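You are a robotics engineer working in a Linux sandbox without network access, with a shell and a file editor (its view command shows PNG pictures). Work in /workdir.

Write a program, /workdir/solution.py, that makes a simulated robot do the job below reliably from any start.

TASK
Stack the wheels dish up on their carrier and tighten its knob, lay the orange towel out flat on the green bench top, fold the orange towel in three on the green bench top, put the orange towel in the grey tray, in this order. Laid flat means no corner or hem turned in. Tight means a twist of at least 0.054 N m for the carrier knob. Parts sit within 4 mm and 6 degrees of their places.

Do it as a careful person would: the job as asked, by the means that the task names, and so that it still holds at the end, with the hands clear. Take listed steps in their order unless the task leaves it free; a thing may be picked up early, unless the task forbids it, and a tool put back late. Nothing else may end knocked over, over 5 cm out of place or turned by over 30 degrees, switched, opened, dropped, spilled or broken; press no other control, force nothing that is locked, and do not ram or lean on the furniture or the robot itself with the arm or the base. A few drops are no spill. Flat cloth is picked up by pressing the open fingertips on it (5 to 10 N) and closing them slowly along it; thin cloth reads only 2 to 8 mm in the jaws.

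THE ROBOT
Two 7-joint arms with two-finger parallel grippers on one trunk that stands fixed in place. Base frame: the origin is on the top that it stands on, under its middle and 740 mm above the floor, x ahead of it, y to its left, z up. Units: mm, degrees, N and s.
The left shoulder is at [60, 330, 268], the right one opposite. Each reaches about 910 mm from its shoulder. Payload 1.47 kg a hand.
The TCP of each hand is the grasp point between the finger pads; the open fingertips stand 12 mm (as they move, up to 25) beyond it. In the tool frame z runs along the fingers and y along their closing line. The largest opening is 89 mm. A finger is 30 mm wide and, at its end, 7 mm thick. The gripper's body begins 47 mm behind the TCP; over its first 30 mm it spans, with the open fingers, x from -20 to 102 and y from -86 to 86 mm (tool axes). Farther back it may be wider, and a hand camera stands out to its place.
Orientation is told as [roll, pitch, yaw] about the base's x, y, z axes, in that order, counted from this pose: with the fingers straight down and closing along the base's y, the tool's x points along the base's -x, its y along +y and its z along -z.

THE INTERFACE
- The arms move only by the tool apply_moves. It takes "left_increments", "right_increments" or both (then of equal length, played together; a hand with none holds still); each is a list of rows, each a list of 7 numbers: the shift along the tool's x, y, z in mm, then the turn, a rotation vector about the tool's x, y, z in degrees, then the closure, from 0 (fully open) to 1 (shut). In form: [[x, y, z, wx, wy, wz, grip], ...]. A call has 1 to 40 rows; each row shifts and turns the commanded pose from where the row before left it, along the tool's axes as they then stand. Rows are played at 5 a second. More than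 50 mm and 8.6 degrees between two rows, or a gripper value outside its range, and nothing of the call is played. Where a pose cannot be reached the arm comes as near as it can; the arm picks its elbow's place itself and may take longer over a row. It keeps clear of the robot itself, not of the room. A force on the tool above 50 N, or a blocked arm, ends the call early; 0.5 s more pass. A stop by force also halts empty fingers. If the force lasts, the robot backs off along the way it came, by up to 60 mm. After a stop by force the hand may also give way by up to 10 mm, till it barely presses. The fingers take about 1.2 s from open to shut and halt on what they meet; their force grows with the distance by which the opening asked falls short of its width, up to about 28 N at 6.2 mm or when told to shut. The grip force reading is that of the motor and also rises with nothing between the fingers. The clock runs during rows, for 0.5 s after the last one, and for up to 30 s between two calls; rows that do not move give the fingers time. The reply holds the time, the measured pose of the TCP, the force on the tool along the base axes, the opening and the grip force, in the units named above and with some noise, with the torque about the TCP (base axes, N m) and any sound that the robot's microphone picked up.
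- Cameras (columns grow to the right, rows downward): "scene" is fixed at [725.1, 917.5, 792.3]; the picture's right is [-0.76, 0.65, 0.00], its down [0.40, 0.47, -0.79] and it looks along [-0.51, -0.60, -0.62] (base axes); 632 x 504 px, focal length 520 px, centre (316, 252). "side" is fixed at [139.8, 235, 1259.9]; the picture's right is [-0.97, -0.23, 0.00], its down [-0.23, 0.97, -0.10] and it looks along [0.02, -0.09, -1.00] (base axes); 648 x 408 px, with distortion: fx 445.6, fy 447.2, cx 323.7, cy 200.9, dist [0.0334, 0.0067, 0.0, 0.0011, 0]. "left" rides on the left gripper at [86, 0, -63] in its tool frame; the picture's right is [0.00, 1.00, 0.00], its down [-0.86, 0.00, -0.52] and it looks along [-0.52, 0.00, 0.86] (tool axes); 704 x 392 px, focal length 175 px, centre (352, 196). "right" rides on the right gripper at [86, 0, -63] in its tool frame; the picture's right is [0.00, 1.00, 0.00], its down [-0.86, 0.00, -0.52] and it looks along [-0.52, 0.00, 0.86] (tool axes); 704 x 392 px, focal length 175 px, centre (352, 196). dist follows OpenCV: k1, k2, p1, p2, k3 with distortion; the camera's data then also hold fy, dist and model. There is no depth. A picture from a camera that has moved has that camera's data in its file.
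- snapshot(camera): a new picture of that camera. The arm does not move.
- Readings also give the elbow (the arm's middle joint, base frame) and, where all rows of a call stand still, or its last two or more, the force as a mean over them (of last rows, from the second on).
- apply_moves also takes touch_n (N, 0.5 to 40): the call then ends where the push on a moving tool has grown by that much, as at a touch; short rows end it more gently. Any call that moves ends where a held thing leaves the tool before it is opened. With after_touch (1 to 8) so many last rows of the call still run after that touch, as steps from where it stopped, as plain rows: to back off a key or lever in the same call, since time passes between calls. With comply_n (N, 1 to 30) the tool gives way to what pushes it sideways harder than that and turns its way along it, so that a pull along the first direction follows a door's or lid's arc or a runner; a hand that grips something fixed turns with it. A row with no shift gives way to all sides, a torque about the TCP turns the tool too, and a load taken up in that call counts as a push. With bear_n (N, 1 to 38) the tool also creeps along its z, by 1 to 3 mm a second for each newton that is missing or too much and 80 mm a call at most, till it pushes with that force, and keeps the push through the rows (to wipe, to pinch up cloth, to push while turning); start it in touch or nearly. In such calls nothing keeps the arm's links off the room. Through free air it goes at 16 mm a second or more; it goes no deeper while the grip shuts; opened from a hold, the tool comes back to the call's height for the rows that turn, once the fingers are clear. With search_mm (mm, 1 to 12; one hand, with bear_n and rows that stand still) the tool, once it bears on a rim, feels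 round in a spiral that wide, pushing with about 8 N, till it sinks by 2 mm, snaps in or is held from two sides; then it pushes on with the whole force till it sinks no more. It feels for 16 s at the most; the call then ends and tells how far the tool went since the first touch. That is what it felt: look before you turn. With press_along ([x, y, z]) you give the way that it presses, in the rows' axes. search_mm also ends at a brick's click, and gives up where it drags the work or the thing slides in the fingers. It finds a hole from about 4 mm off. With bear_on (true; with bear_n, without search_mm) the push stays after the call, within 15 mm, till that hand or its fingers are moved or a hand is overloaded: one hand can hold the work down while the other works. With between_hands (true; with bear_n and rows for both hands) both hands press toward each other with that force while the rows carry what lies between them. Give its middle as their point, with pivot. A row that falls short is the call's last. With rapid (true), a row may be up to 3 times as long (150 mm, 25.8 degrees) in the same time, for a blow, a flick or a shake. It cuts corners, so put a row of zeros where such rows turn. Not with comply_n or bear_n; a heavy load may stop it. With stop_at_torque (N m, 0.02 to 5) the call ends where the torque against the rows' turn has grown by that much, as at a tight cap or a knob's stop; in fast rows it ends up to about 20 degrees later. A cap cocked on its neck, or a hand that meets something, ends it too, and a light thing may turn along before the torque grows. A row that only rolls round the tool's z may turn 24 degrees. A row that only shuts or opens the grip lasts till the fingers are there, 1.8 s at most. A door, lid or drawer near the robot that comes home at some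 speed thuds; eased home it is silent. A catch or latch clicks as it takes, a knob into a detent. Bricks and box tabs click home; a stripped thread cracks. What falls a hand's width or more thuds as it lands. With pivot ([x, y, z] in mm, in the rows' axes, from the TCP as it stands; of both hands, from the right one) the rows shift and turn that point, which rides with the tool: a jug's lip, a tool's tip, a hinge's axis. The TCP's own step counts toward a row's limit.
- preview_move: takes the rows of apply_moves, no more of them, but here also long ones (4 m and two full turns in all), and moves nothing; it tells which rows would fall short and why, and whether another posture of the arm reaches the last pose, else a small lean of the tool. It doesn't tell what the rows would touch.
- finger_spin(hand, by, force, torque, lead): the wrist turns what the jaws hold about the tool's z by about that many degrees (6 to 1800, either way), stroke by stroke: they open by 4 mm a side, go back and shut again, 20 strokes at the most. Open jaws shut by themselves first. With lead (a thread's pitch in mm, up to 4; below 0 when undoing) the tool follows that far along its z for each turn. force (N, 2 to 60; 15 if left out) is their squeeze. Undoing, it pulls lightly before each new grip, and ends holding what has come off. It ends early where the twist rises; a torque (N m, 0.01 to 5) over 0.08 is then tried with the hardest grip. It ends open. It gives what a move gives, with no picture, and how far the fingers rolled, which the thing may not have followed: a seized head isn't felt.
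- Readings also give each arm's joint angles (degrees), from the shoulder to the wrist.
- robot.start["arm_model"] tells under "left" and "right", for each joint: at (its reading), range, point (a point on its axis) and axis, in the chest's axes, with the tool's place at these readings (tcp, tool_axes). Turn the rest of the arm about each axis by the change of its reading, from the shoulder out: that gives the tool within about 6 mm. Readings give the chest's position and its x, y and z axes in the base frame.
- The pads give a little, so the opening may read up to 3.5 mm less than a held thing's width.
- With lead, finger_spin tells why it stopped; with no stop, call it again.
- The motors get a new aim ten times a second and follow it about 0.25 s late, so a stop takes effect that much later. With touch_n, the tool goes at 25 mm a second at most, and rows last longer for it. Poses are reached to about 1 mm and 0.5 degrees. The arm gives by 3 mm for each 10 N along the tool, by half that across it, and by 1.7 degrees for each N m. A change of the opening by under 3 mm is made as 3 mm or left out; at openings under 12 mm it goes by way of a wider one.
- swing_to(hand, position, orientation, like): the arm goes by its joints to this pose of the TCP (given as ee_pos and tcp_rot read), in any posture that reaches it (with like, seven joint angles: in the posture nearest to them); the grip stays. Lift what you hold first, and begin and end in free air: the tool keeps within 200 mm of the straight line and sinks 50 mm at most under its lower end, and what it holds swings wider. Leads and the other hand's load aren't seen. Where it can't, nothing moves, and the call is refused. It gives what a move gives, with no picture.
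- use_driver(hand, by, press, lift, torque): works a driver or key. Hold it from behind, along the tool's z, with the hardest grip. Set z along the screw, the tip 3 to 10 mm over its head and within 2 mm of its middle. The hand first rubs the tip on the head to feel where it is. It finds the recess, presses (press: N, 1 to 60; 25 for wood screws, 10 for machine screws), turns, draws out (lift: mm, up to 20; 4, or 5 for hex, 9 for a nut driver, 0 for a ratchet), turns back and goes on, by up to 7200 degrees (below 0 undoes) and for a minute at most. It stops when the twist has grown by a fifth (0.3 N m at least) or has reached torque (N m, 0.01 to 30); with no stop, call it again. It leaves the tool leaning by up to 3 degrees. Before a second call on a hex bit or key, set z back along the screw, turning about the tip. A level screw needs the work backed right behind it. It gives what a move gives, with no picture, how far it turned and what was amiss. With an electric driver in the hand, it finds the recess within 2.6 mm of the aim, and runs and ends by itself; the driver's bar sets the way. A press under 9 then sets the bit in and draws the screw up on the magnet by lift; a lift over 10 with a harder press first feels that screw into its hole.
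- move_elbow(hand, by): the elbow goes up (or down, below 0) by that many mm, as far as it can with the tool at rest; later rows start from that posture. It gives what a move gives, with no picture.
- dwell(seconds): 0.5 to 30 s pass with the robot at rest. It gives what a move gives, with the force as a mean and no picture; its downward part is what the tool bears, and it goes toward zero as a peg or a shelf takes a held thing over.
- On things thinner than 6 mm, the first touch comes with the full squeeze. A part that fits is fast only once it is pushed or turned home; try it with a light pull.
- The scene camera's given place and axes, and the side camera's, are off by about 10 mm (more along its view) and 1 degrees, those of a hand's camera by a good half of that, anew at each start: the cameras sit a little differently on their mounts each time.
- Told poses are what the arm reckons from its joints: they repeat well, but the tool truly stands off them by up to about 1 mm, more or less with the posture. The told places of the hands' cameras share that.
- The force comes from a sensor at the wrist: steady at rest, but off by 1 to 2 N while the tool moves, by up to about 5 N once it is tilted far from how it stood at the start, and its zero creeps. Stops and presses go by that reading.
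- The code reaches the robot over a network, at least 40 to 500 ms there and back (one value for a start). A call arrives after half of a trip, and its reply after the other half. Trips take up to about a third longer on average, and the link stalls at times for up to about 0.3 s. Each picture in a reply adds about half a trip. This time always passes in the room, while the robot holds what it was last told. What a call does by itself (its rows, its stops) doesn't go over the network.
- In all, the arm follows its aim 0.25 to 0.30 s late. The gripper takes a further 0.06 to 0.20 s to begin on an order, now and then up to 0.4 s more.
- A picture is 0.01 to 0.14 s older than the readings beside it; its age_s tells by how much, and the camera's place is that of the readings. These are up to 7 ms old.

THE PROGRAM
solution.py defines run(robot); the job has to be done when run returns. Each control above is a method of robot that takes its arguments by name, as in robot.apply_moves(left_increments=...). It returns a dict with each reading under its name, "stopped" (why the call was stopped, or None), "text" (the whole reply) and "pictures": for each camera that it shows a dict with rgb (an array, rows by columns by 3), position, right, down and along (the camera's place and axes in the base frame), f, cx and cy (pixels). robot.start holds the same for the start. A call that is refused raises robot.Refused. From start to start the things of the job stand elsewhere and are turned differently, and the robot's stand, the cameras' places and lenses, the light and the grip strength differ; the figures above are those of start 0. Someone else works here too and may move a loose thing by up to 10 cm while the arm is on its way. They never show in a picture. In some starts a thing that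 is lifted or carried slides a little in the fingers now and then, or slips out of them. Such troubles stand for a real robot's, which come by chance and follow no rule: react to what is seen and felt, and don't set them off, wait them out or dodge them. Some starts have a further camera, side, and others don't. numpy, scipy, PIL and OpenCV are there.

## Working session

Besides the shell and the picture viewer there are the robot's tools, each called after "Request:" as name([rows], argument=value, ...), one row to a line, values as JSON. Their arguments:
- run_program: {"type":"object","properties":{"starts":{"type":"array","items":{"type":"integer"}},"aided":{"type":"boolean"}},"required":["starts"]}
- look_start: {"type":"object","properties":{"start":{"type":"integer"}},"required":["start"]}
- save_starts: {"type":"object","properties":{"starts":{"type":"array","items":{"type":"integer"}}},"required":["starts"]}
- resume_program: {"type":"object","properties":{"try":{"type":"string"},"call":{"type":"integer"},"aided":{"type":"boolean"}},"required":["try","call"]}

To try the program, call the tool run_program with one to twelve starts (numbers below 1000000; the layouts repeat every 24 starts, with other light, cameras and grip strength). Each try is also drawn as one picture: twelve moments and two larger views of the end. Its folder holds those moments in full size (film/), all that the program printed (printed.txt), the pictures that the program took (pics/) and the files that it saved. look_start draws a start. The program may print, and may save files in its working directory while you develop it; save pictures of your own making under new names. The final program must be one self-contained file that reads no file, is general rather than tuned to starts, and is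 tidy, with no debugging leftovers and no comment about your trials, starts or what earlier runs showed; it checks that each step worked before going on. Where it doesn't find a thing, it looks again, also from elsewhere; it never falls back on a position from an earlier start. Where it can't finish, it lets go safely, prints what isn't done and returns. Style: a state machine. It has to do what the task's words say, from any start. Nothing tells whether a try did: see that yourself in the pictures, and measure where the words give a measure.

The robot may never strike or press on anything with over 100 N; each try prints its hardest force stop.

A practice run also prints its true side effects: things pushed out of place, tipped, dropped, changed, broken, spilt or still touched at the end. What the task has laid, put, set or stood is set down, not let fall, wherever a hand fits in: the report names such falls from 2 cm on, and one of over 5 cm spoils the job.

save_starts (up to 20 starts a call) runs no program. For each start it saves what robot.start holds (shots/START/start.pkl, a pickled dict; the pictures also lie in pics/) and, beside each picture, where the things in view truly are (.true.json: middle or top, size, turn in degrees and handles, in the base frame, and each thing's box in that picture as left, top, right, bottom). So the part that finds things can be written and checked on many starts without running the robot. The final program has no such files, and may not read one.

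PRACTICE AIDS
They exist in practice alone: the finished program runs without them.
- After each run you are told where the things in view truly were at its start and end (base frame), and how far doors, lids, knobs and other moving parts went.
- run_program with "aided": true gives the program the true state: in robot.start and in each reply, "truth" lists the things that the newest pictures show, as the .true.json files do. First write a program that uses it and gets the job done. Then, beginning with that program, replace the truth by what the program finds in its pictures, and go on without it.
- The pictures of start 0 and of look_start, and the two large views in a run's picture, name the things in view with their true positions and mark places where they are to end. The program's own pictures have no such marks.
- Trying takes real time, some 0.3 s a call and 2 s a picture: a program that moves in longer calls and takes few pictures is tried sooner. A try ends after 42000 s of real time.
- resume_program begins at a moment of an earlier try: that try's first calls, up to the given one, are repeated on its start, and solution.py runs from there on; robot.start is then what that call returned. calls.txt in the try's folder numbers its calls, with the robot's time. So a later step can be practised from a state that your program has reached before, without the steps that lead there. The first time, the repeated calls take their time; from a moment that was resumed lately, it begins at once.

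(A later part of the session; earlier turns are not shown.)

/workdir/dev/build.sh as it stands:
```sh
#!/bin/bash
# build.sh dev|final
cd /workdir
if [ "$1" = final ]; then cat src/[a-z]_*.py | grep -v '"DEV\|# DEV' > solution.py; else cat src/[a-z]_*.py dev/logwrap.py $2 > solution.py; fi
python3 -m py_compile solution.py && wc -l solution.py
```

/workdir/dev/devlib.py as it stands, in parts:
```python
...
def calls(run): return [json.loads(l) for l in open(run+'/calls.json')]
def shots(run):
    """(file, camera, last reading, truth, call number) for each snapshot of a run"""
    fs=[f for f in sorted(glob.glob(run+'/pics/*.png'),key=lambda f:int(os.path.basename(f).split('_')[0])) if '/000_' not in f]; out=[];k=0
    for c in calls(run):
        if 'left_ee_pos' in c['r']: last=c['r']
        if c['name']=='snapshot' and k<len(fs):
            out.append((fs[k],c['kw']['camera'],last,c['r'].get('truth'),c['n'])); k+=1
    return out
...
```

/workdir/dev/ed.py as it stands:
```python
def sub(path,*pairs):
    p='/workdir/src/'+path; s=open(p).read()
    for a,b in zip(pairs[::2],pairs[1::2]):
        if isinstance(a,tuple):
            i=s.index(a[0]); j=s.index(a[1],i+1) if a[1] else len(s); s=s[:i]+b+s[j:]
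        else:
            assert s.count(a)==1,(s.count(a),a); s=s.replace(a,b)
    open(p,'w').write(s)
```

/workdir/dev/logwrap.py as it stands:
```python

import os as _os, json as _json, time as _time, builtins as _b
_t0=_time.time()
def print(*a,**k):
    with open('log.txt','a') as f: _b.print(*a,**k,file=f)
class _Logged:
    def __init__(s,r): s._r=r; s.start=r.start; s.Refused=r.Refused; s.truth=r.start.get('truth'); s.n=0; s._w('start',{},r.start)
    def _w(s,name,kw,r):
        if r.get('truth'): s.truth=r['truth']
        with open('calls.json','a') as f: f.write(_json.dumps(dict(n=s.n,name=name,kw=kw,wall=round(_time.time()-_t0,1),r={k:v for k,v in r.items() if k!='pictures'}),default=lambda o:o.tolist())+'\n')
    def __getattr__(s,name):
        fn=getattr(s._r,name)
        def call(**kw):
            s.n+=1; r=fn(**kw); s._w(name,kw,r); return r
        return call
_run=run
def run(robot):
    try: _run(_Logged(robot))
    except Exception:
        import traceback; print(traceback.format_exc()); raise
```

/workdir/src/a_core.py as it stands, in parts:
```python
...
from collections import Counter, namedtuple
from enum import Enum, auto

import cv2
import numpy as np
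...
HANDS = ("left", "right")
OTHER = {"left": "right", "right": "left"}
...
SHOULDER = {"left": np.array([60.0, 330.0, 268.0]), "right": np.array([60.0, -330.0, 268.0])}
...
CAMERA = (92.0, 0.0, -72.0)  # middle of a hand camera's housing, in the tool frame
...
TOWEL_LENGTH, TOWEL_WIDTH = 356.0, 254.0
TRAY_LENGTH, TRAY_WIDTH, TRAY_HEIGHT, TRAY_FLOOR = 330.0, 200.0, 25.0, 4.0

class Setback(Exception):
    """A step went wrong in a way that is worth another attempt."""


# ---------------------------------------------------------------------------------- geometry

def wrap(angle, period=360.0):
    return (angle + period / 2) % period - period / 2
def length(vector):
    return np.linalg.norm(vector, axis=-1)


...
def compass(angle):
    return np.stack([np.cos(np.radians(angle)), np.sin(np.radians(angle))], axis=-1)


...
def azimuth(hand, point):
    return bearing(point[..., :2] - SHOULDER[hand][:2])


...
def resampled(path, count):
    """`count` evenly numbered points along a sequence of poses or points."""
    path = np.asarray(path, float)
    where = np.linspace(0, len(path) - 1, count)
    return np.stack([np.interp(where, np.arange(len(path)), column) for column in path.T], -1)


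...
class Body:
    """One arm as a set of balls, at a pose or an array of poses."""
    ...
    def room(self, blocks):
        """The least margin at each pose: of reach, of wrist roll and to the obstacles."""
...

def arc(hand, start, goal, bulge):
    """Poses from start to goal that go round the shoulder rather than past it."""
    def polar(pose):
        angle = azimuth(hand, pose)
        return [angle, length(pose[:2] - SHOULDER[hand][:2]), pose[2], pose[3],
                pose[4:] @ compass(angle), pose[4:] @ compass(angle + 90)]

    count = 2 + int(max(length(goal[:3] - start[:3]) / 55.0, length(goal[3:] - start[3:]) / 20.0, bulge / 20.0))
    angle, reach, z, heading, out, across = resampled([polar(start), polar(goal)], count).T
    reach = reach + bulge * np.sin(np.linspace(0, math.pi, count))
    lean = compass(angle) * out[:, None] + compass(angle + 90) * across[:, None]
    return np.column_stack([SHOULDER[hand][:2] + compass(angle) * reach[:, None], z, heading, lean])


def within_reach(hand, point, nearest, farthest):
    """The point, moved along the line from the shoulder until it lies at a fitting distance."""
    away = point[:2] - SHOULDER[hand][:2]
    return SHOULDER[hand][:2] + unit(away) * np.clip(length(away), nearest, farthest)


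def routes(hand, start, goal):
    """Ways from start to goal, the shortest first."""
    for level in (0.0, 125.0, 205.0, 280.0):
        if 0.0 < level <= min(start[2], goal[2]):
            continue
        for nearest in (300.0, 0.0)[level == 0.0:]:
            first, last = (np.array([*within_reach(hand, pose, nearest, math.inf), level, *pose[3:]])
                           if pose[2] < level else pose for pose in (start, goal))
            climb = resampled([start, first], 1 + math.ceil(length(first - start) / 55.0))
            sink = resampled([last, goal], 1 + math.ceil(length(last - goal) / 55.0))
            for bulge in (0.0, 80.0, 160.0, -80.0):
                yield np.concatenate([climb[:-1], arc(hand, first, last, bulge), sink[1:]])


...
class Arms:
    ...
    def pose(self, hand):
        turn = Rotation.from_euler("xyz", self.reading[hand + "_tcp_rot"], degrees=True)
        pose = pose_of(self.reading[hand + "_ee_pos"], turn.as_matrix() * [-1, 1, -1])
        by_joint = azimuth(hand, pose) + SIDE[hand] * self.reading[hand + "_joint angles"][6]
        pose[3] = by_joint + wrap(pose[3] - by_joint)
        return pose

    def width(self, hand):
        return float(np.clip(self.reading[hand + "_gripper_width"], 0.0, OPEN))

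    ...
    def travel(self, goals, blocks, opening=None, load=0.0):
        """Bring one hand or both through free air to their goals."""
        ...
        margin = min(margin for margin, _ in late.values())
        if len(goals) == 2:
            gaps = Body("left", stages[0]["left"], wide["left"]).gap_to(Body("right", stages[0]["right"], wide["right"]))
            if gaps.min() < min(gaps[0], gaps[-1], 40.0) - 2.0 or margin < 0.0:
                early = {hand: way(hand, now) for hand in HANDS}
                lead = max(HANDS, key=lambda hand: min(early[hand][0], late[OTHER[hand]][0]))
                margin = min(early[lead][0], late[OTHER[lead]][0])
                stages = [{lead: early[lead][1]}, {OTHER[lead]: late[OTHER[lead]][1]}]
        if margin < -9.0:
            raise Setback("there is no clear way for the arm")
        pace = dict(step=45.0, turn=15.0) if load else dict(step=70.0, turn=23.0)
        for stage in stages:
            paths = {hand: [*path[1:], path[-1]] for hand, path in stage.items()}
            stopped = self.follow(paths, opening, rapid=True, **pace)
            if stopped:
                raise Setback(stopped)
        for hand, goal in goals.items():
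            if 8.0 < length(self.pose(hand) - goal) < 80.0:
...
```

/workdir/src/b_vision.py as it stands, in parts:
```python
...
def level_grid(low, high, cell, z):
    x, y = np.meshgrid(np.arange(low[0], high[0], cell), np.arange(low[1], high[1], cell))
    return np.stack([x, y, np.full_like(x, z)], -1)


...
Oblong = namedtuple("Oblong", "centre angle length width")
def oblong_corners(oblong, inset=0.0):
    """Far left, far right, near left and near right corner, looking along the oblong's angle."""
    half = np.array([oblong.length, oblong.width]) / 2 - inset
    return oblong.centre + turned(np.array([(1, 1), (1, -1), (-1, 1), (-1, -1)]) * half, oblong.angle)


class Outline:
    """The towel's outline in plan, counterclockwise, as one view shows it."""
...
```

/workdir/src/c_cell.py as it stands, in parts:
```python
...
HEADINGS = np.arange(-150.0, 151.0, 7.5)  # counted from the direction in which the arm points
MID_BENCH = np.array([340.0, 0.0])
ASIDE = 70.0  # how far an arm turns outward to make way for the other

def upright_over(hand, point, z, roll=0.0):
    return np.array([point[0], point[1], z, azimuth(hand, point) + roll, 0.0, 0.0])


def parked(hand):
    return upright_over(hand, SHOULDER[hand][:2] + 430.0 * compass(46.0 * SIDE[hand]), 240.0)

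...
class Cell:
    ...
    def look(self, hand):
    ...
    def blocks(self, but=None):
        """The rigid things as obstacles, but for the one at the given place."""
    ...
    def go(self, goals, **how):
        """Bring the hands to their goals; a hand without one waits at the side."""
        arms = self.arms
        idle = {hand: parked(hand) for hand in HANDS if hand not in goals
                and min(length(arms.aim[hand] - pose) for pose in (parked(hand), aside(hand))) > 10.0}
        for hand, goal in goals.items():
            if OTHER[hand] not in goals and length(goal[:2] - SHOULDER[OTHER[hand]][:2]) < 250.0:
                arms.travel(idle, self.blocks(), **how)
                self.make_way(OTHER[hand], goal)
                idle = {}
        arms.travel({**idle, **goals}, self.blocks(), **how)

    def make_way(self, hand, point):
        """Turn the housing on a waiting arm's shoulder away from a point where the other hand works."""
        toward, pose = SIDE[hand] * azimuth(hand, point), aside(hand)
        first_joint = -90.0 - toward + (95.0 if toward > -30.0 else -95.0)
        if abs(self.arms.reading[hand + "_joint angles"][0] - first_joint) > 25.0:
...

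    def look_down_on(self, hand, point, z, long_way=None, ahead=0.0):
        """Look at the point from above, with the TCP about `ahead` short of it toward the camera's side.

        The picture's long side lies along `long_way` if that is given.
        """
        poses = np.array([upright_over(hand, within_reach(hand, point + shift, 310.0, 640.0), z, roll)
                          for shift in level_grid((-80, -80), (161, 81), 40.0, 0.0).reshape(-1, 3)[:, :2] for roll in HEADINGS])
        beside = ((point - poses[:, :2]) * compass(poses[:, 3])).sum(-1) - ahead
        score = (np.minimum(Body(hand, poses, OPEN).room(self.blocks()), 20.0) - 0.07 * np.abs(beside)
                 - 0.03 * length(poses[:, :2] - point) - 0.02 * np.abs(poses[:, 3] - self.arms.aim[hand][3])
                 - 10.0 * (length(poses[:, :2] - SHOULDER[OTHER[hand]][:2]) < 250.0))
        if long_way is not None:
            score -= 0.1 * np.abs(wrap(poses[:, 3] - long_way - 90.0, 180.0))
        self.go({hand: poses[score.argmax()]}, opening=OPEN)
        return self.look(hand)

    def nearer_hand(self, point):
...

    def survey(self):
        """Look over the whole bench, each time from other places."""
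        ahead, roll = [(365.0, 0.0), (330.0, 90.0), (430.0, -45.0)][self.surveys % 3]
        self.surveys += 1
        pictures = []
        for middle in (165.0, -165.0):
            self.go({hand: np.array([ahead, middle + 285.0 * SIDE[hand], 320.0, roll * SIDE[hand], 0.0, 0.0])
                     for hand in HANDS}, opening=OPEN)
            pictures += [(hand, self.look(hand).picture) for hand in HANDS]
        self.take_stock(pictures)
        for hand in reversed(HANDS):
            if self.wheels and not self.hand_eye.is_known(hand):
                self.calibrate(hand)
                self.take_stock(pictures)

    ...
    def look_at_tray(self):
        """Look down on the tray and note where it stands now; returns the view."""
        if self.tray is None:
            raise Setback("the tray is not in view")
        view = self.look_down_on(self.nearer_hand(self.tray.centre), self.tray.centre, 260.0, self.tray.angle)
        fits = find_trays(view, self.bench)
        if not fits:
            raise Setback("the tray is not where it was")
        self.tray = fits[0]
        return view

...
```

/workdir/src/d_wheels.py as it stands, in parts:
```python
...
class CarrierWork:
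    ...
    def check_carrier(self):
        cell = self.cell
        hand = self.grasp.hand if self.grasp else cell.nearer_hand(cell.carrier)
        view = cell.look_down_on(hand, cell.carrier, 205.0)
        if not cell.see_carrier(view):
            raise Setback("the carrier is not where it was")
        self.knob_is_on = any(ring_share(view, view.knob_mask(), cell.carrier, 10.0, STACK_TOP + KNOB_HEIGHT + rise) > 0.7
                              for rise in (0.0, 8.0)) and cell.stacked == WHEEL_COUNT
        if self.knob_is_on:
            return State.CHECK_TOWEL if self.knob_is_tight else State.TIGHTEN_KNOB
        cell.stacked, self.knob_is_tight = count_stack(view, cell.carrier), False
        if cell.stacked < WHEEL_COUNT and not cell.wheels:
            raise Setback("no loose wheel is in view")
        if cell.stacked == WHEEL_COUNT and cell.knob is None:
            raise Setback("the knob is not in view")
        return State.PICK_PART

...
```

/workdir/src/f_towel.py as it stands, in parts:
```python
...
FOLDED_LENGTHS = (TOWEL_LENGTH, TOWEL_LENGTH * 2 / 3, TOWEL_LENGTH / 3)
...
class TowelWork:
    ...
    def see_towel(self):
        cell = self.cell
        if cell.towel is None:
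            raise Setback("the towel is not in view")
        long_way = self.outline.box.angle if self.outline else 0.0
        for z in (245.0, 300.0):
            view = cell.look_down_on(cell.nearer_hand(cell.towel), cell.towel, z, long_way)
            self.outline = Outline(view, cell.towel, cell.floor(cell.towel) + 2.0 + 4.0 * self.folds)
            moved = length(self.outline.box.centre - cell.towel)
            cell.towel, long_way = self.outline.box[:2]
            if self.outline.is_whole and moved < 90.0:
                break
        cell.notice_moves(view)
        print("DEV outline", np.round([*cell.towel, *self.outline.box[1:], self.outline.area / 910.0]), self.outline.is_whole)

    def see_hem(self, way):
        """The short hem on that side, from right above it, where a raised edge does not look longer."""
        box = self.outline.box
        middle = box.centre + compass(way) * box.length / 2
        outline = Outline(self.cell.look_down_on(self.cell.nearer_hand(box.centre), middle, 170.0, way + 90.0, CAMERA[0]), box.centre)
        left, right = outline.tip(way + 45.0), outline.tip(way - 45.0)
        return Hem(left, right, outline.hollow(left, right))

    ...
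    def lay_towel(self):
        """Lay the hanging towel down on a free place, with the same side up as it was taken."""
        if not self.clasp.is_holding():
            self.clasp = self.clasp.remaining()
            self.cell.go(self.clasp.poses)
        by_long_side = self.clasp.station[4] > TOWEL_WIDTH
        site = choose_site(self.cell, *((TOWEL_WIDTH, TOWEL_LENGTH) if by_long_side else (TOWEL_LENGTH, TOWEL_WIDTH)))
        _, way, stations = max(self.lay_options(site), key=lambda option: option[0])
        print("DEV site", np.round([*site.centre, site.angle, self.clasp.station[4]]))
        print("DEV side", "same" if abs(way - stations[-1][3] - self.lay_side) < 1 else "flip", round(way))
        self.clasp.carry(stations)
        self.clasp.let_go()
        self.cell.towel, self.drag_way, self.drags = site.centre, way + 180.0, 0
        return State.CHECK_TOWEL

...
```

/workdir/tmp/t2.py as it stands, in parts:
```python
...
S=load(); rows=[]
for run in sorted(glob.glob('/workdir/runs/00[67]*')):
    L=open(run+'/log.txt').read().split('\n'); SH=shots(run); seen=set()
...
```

```bash
cd /workdir; python3 - <<'E'
import sys; sys.path.insert(0,'dev')
from ed import sub
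sub('c_cell.py',('    def look_down_on(','    def survey(self)'),'''    def look_down_on(self, points, z, ahead=0.0, hands=HANDS):
        """Get the points into one picture, with their middle about `ahead` of the TCP on the camera's side."""
        middle, options = np.mean(points, axis=0), []
        for hand in hands:
            poses = np.array([upright_over(hand, within_reach(hand, middle + shift, 300.0, 640.0), z, roll)
                              for shift in level_grid((-120, -120), (161, 121), 40.0, 0.0).reshape(-1, 3)[:, :2] for roll in HEADINGS])
            side, present = compass(poses[:, 3]), self.arms.aim[hand]
            slopes = (((points - poses[:, None, :2]) * side[:, None]).sum(-1) - CAMERA[0]) / (z - CAMERA[2])
            score = (np.minimum(Body(hand, poses, self.arms.width(hand)).room(self.blocks()), 20.0)
                     - 80.0 * np.abs(slopes - np.clip(slopes, *SLOPES_IN_VIEW)).max(1)
                     - 0.06 * length(poses[:, :2] + ahead * side - middle)
                     - 0.02 * np.abs(poses[:, 3] - present[3]) - 0.003 * length(poses[:, :2] - present[:2])
                     - 10.0 * (length(poses[:, :2] - SHOULDER[OTHER[hand]][:2]) < 250.0))
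            options.append((score.max(), hand, poses[score.argmax()]))
        _, hand, pose = max(options, key=lambda option: option[0])
        self.go({hand: pose})
        return self.look(hand)

''',"ASIDE = 70.0","SLOPES_IN_VIEW = (-0.92, 0.26)  # of a hand camera's rays, toward its side\nASIDE = 70.0",
"self.look_down_on(self.nearer_hand(self.tray.centre), self.tray.centre, 260.0, self.tray.angle)",
"self.look_down_on(oblong_corners(Oblong(*self.tray[:2], TRAY_LENGTH, TRAY_WIDTH), -40.0), 260.0)")
sub('d_wheels.py','''        hand = self.grasp.hand if self.grasp else cell.nearer_hand(cell.carrier)
        view = cell.look_down_on(hand, cell.carrier, 205.0)
''','''        view = cell.look_down_on([cell.carrier], 205.0, hands=[self.grasp.hand] if self.grasp else HANDS)
''')
sub('f_towel.py','long_way = self.outline.box.angle if self.outline else 0.0','long_way = self.shape.angle if self.shape else 0.0',
'view = cell.look_down_on(cell.nearer_hand(cell.towel), cell.towel, z, long_way)','view = cell.look_down_on(oblong_corners(Oblong(cell.towel, long_way, FOLDED_LENGTHS[self.folds], TOWEL_WIDTH), -30.0), z)',
'''        box = self.outline.box
        middle = box.centre + compass(way) * box.length / 2
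        outline = Outline(self.cell.look_down_on(self.cell.nearer_hand(box.centre), middle, 170.0, way + 90.0, CAMERA[0]), box.centre)
''','''        box = self.outline.box
        strip = Oblong(box.centre + compass(way) * box.length / 2, way, 0.0, box.width)
        outline = Outline(self.cell.look_down_on(oblong_corners(strip, -30.0), 170.0, ahead=75.0), box.centre)
''',
'self.cell.towel, self.drag_way, self.drags = site.centre, way + 180.0, 0','self.cell.towel, self.shape, self.drag_way, self.drags = site.centre, site, way + 180.0, 0')
E
grep -n nearer_hand src/*; (X=dev/x8.py timeout 550 python3 dev/dry.py q 18 17 0 3 1 2 > tmp/d1.txt 2>&1 & X=dev/x8.py timeout 550 python3 dev/dry.py q 4 6 7 9 14 15 > tmp/d2.txt 2>&1; wait); cat tmp/d1.txt tmp/d2.txt | sed 's/_TOWEL//g' | cut -c1-330
```

```text
18 DONE 28 calls 206 elbows 23 t 314 cpu 56 -2.4 same -4.3 D10/-16 F185/0/222 -0.9 F365/-19/224 -0.4 0.0 same -1.0 D45/-16 F185/-3/228 -0.5 F365/-36/217 -0.6 0.0 same -1.0 D45/-16 F185/-4/232 -2.3 F365/-32/227 -0.6 0.0 0.0 {'right joint1 STOW', 'right joint3 SMOOTH', 'right joint1 LIFT', 'right joint1 SMOOTH', 'right joint3 STOW
17 DONE 29 calls 188 elbows 7 t 325 cpu 64 -0.1 same -4.5 D15/0 F185/0/222 -3.1 F365/-4/217 -1.0 0.0 same -0.5 D45/-3 F185/0/221 -0.3 F365/-5/217 -0.3 0.0 same -0.5 D45/-3 F185/-6/227 0.0 F365/-3/223 0.0 0.0 0.0 {'right joint7 FOLD'}
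0 DONE 27 calls 173 elbows 8 t 301 cpu 61 -2.2 same -0.9 D45/-7 F190/-4/227 0.0 F370/-9/225 -0.1 0.0 same -0.7 D10/-3 F190/0/220 -0.3 F370/-7/224 -0.2 0.0 same -0.7 D10/-3 F190/0/220 -0.2 F370/-7/224 -0.2 0.0 0.0 
3 FOLD there is no clear way for the arm
WHY {'left': array([ 315.5,  -67.4,  300. , -109.8,    0. ,    0. ]), 'right': array([ 358.7, -639.3,  240. ,  -46. ,    0. ,    0. ])} {'left': array([ 398.5, -199.5,   84.3,   30.2,    0. ,    0. ]), 'right': array([ 181.1, -146.2,   85.2,  120.2,   -3.8,    6.5])} {'left': 26, 'right': -42} {'left': 65, 'right': -32}
left [112. 133. 146. 139. 128. 115.  97.  77.] [143. 160. 160. 158. 165. 156. 159. 169.]
right [142. 114.  80.  47.  19.  -5. -15.  -9.  11.  34.  32.] [134. 138. 145. 155. 108.  68.  21. -13. -18.  10.  38.]
3 FOLD 8 calls 47 elbows 2 t 83 cpu 17 -1.4 same -3.6 D45/0 F255/0/232 -0.1 F435/-3/222 
1 DONE 28 calls 198 elbows 19 t 310 cpu 62 -1.5 same -3.1 D15/-10 F140/-4/221 0.0 F320/-16/217 -0.7 0.0 same -1.9 D0/-4 F140/-4/233 0.0 F320/-13/215 -0.2 0.0 same -0.8 D15/-10 F140/-4/221 0.0 F320/-16/217 -0.7 -0.5 0.0 {'right joint1 STOW', 'right joint3 STOW', 'right joint1 CHECK_TRAY', 'right joint3 CHECK_TRAY', 'right unreach
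2 DONE 29 calls 224 elbows 22 t 377 cpu 65 -3.5 same -1.4 D35/-8 F220/0/221 -3.2 F400/-4/225 -3.1 -1.7 same -0.6 D35/-8 F220/-4/231 -1.9 F400/-15/228 -1.2 -1.8 same -0.6 D35/-8 F220/-4/227 -1.6 F400/-16/225 -1.2 -1.1 -3.9 
4 FOLD there is no clear way for the arm
WHY {'left': array([358.7, 639.3, 240. ,  46. ,   0. ,   0. ]), 'right': array([220.3, 119.3, 245. , 205.4,   0. ,   0. ])} {'left': array([  17.7,  153.2,   85.8, -144.9,  -12.3,   -8.6]), 'right': array([144. , -31.1,  84.3, 215.1,  -0. ,  -0. ])} {'left': -11, 'right': 12} {'left': -67, 'right': 12}
left [142. 137. 109.  74.  42.  10.  -7.  -2.  22.  41.  31.  11.  45.  45.  45.  45.  33.] [ 60.  60.  60.  69.  84.  67.   7. -35. -54. -29.   3.  16.  62.  64.  74.  57.  39.]
right [30. 29. 28. 27. 25. 24.] [111. 109. 117. 134. 160. 189.]
4 FOLD 7 calls 42 elbows 6 t 72 cpu 19 -3.8 same -3.4 D5/-14 F215/-3/228 -2.6 F395/-10/224 {'left unreachable LIFT'}
6 CHECK there is no clear way for the arm
WHY {'left': array([ 42.8, 130.8,  95.8, -50. ,   9.6, -11.5]), 'right': array([174.2, -25.9,  94.3, -65. ,   0. ,  -0. ])} {'left': array([358.7, 639.3, 240. ,  46. ,   0. ,   0. ]), 'right': array([244.8, 125.1, 245. , -52.1,   0. ,   0. ])} {'left': -42, 'right': 19} {'left': -14, 'right': 2}
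left [ 20.  52.  54.  30.   9.  -1.   1.  17.  41.  65.  93. 120. 142.] [ 20.   5.  32.  46.  79. 121. 171. 167. 160. 156. 157. 162. 170.]
right [31. 33. 36. 39. 42. 45.] [20. 21.  4.  7.  3. -8.]
6 CHECK 14 calls 107 elbows 15 t 181 cpu 36 -2.5 same -1.4 D45/0 F220/-4/232 -3.2 F400/-23/229 -1.5 -2.7 same -1.1 D30/-13 
7 DONE 29 calls 190 elbows 10 t 319 cpu 69 -0.8 same -3.6 D35/0 F180/0/223 -3.4 F360/-6/218 -0.7 0.0 same -0.2 D35/0 F180/-6/229 0.0 F360/-4/223 0.0 0.0 same -0.5 D40/-6 F180/0/222 0.0 F360/-6/217 0.0 -0.1 0.0 {'left joint1 FOLD', 'left joint1 CHECK', 'left joint3 CHECK', 'left joint1 LIFT', 'left joint3 FOLD', 'left unreachable
9 DONE 29 calls 174 elbows 3 t 305 cpu 57 -1.6 same -3.8 D35/0 F180/0/223 0.0 F360/-8/218 0.0 0.0 same -0.2 D35/0 F180/0/223 -3.4 F360/-6/218 -0.7 0.0 same -0.2 D35/0 F180/-6/229 0.0 F360/-4/223 0.0 -0.2 0.0 
14 DONE 27 calls 166 elbows 9 t 292 cpu 59 -1.1 same -3.5 D15/-6 F135/-4/223 0.0 F315/-6/171 -1.2 0.0 same -1.4 D0/-4 F135/-4/222 0.0 F315/-12/217 -1.1 0.0 same -1.4 D0/-4 F135/0/228 -0.1 F315/-9/223 -0.2 -0.2 0.0 
15 DONE 29 calls 207 elbows 15 t 336 cpu 61 -1.9 same -0.5 D40/-6 F180/-5/229 0.0 F360/-6/226 0.0 0.0 same -0.3 D35/0 F0/-5/238 -0.5 F180/-7/229 -0.6 0.0 same -0.3 D35/0 F180/0/223 -3.5 F360/-9/225 -1.2 0.0 0.0 {'right joint1 FOLD', 'right joint1 CHECK_TRAY', 'right joint3 CHECK_TRAY', 'right joint3 LIFT', 'right joint1 SMOOTH',
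```

```bash
cd /workdir; python3 - <<'E'
import sys; sys.path.insert(0,'dev')
from ed import sub
sub('a_core.py','''class Setback(Exception):
    """A step went wrong in a way that is worth another attempt."""
''','''class Setback(Exception):
    """A step went wrong in a way that is worth another attempt."""


class NoWay(Setback):
    """No clear way was found for an arm, and nothing has moved."""
''',
('def arc(','def within_reach'),'''def arc(hand, start, goal, bulge, delay):
    """Poses from start to goal that go round the shoulder rather than past it. A `delay` over 1 puts off the roll."""
    def polar(pose):
        angle = azimuth(hand, pose)
        return [angle, length(pose[:2] - SHOULDER[hand][:2]), pose[2], pose[3] - angle,
                pose[4:] @ compass(angle), pose[4:] @ compass(angle + 90)]

    count = 2 + int(max(length(goal[:3] - start[:3]) / 55.0, length(goal[3:] - start[3:]) / 20.0, bulge / 20.0))
    angle, reach, z, roll, out, across = resampled([polar(start), polar(goal)], count).T
    part = np.linspace(0.0, 1.0, count)
    reach = reach + bulge * np.sin(math.pi * part)
    roll = roll[0] + (roll[-1] - roll[0]) * part / (part + delay * (1.0 - part))
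    lean = compass(angle) * out[:, None] + compass(angle + 90) * across[:, None]
    return np.column_stack([SHOULDER[hand][:2] + compass(angle) * reach[:, None], z, angle + roll, lean])


''',
'''            for bulge in (0.0, 80.0, 160.0, -80.0):
                yield np.concatenate([climb[:-1], arc(hand, first, last, bulge), sink[1:]])''',
'''            for delay, bulge in product((1.0, 5.0, 0.2), (0.0, 80.0, 160.0, -80.0)):
                yield np.concatenate([climb[:-1], arc(hand, first, last, bulge, delay), sink[1:]])''',
'from enum import Enum, auto\n','from enum import Enum, auto\nfrom itertools import product\n',
'raise Setback("there is no clear way for the arm")','raise NoWay("there is no clear way for the arm")')
sub('c_cell.py','''        arms.travel({**idle, **goals}, self.blocks(), **how)
''','''        try:
            arms.travel({**idle, **goals}, self.blocks(), **how)
        except NoWay:
            arms.travel({hand: parked(hand) for hand in {**idle, **goals}}, self.blocks(), load=how.get("load", 0.0))
            arms.travel(goals, self.blocks(), **how)
''')
from devlib import *
for r in sorted(glob.glob('runs/00[67]*')):
    C=[c['r'] for c in calls(r) if 'left_ee_pos' in c['r']]
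    print(r[5:],*[f"{h} J1 {q[:,0].min():.0f} {q[:,0].max():.0f} J3 {q[:,2].min():.0f} {q[:,2].max():.0f} J5 {q[:,4].min():.0f} {q[:,4].max():.0f}" for h in ('left','right') for q in [np.array([c[h+'_joint angles'] for c in C])]])
E
(X=dev/x8.py timeout 550 python3 dev/dry.py q 3 4 > tmp/d1.txt 2>&1 & X=dev/x8.py timeout 550 python3 dev/dry.py q 6 19 > tmp/d2.txt 2>&1; wait); cat tmp/d1.txt tmp/d2.txt | sed 's/_TOWEL//g' | cut -c1-330
```

```text
006_start0 left J1 -86 62 J3 -39 56 J5 -56 18 right J1 -14 79 J3 -50 51 J5 -33 16
006_start12 left J1 -28 51 J3 -26 41 J5 -25 6 right J1 -54 69 J3 -34 42 J5 -18 35
006_start17 left J1 -35 80 J3 -46 32 J5 -50 34 right J1 -33 106 J3 -64 31 J5 -25 28
006_start24 left J1 -83 56 J3 -32 38 J5 -18 18 right J1 -28 72 J3 -60 63 J5 -19 31
006_start31 left J1 -31 50 J3 -29 51 J5 -16 22 right J1 2 66 J3 -65 36 J5 -25 17
006_start32 left J1 -4 86 J3 -65 16 J5 -34 27 right J1 -4 58 J3 -65 29 J5 -24 16
006_start33 left J1 -23 49 J3 -44 40 J5 -10 19 right J1 -6 78 J3 -57 8 J5 -20 12
006_start39 left J1 -29 55 J3 -27 52 J5 -35 11 right J1 -1 77 J3 -58 20 J5 -56 16
006_start40 left J1 -27 81 J3 -47 41 J5 -24 25 right J1 8 73 J3 -63 15 J5 -21 14
006_start41 left J1 -15 91 J3 -50 37 J5 -29 40 right J1 -11 57 J3 -47 41 J5 -26 36
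006_start5 left J1 -86 30 J3 -31 39 J5 -72 20 right J1 1 66 J3 -65 35 J5 -22 5
006_start56 left J1 -9 78 J3 -49 20 J5 -26 12 right J1 -4 57 J3 -60 32 J5 -17 13
007_start12 left J1 -19 71 J3 -64 47 J5 -20 24 right J1 -82 57 J3 -37 42 J5 -18 19
007_start18 left J1 -87 32 J3 -28 39 J5 -37 71 right J1 -25 73 J3 -53 39 J5 -22 9
007_start24 left J1 -83 68 J3 -39 63 J5 -46 24 right J1 -27 71 J3 -58 35 J5 -20 20
007_start32 left J1 -35 86 J3 -53 26 J5 -34 24 right J1 -4 59 J3 -55 29 J5 -16 14
007_start33 left J1 -23 76 J3 -50 40 J5 -23 46 right J1 -82 78 J3 -54 32 J5 -48 20
007_start40 left J1 -19 81 J3 -49 42 J5 -46 69 right J1 -8 80 J3 -60 24 J5 -39 28
007_start41 left J1 -11 69 J3 -49 14 J5 -29 1 right J1 -20 73 J3 -40 41 J5 -26 12
007_start48 left J1 -108 103 J3 -55 39 J5 -20 26 right J1 -19 69 J3 -67 29 J5 -23 22
007_start56 left J1 -9 85 J3 -116 78 J5 -43 25 right J1 -19 70 J3 -58 32 J5 -35 10
007_start64 left J1 -34 77 J3 -60 69 J5 -25 28 right J1 -10 107 J3 -66 15 J5 -29 39
007_start80 left J1 -21 81 J3 -66 23 J5 -27 16 right J1 -5 68 J3 -61 32 J5 -22 18
007_start88 left J1 -31 70 J3 -55 54 J5 -20 37 right J1 6 85 J3 -53 21 J5 -28 31
3 DONE 29 calls 205 elbows 8 t 374 cpu 76 -1.4 same -3.6 D45/0 F255/0/232 -0.1 F435/-3/222 0.0 0.0 same -0.5 D45/-3 F255/0/226 -1.0 F435/-1/222 0.0 0.0 same -0.5 D45/-3 F75/0/221 -0.5 F255/0/216 -1.5 -0.1 0.0 {'right unreachable FOLD'}
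4 FOLD there is no clear way for the arm
WHY {'left': array([358.7, 639.3, 240. ,  46. ,   0. ,   0. ]), 'right': array([ 358.7, -639.3,  240. ,  -46. ,    0. ,    0. ])} {'left': array([  21.3,  160.9,   85.8, -130.1,   -9.7,  -11.5]), 'right': array([149.6, -27.5,  84.3, -55.1,   0. ,  -0. ])} {'left': -19, 'right': 19} {'left': -10, 'right': 19}
left [142. 119.  91.  63.  35.  11.   3.  11.  35.  38.  13.   6.  21.] [403. 388. 377. 370. 368. 372. 380. 348. 292. 253. 235. 242. 256.]
right [142. 140. 136. 132. 122. 111. 101.  90.  79.  66.  51.  47.  36.  36.  36.  31.] [390. 379. 370. 364. 361. 361. 363. 369. 338. 277. 223. 178. 149. 145. 148. 158.]
4 FOLD 23 calls 161 elbows 24 t 246 cpu 53 -3.8 same -3.4 D5/-14 F215/-3/228 -2.6 F395/-10/224 -1.6 -2.3 same -1.1 D5/-14 F215/0/221 -3.8 F395/-8/226 -3.9 -2.0 same -1.1 D5/-14 F215/-7/231 -4.9 F395/-25/230 {'left unreachable LIFT'}
6 DONE 29 calls 247 elbows 32 t 413 cpu 65 -2.5 same -1.4 D45/0 F220/-4/232 -3.2 F400/-23/229 -1.5 -2.7 same -1.1 D30/-13 F220/0/221 -3.2 F400/-8/227 -3.9 -2.4 same -1.1 D30/-13 F220/0/221 -3.3 F400/-8/227 -3.9 -0.5 0.0 
19 FOLD there is no clear way for the arm
WHY {'left': array([358.7, 639.3, 240. ,  46. ,   0. ,   0. ]), 'right': array([ 358.7, -639.3,  240. ,  -46. ,    0. ,    0. ])} {'left': array([ 153. ,   35.8,   84.3, -215. ,   -0. ,    0. ]), 'right': array([  26.3, -149.4,   85.8,  145. ,  -12.3,    8.6])} {'left': 10, 'right': -9} {'left': 10, 'right': -9}
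left [142. 140. 137. 133. 124. 114. 104.  94.  84.  73.  63.  52.  43.  33.  22.  22.  22.  22.] [396. 387. 380. 374. 371. 370. 371. 375. 363. 302. 257. 231. 223. 188. 170. 170. 175. 182.]
right [142. 119.  91.  63.  35.  11.   4.  13.  38.  41.  12.  10.  30.] [395. 380. 370. 363. 362. 367. 377. 324. 270. 236. 227. 243. 256.]
19 FOLD 16 calls 134 elbows 23 t 199 cpu 41 -0.7 same -1.7 D10/-13 F145/0/222 -3.5 F325/-8/226 -4.0 -2.2 same -2.1 D45/0 F145/-3/227 -2.0 F325/-6/225 
```

```bash
cd /workdir; sed -i 's/if margin < -9.0:/if margin < -12.0:/' src/a_core.py; dev/build.sh dev dev/x8.py
```

```text
2019 solution.py
```

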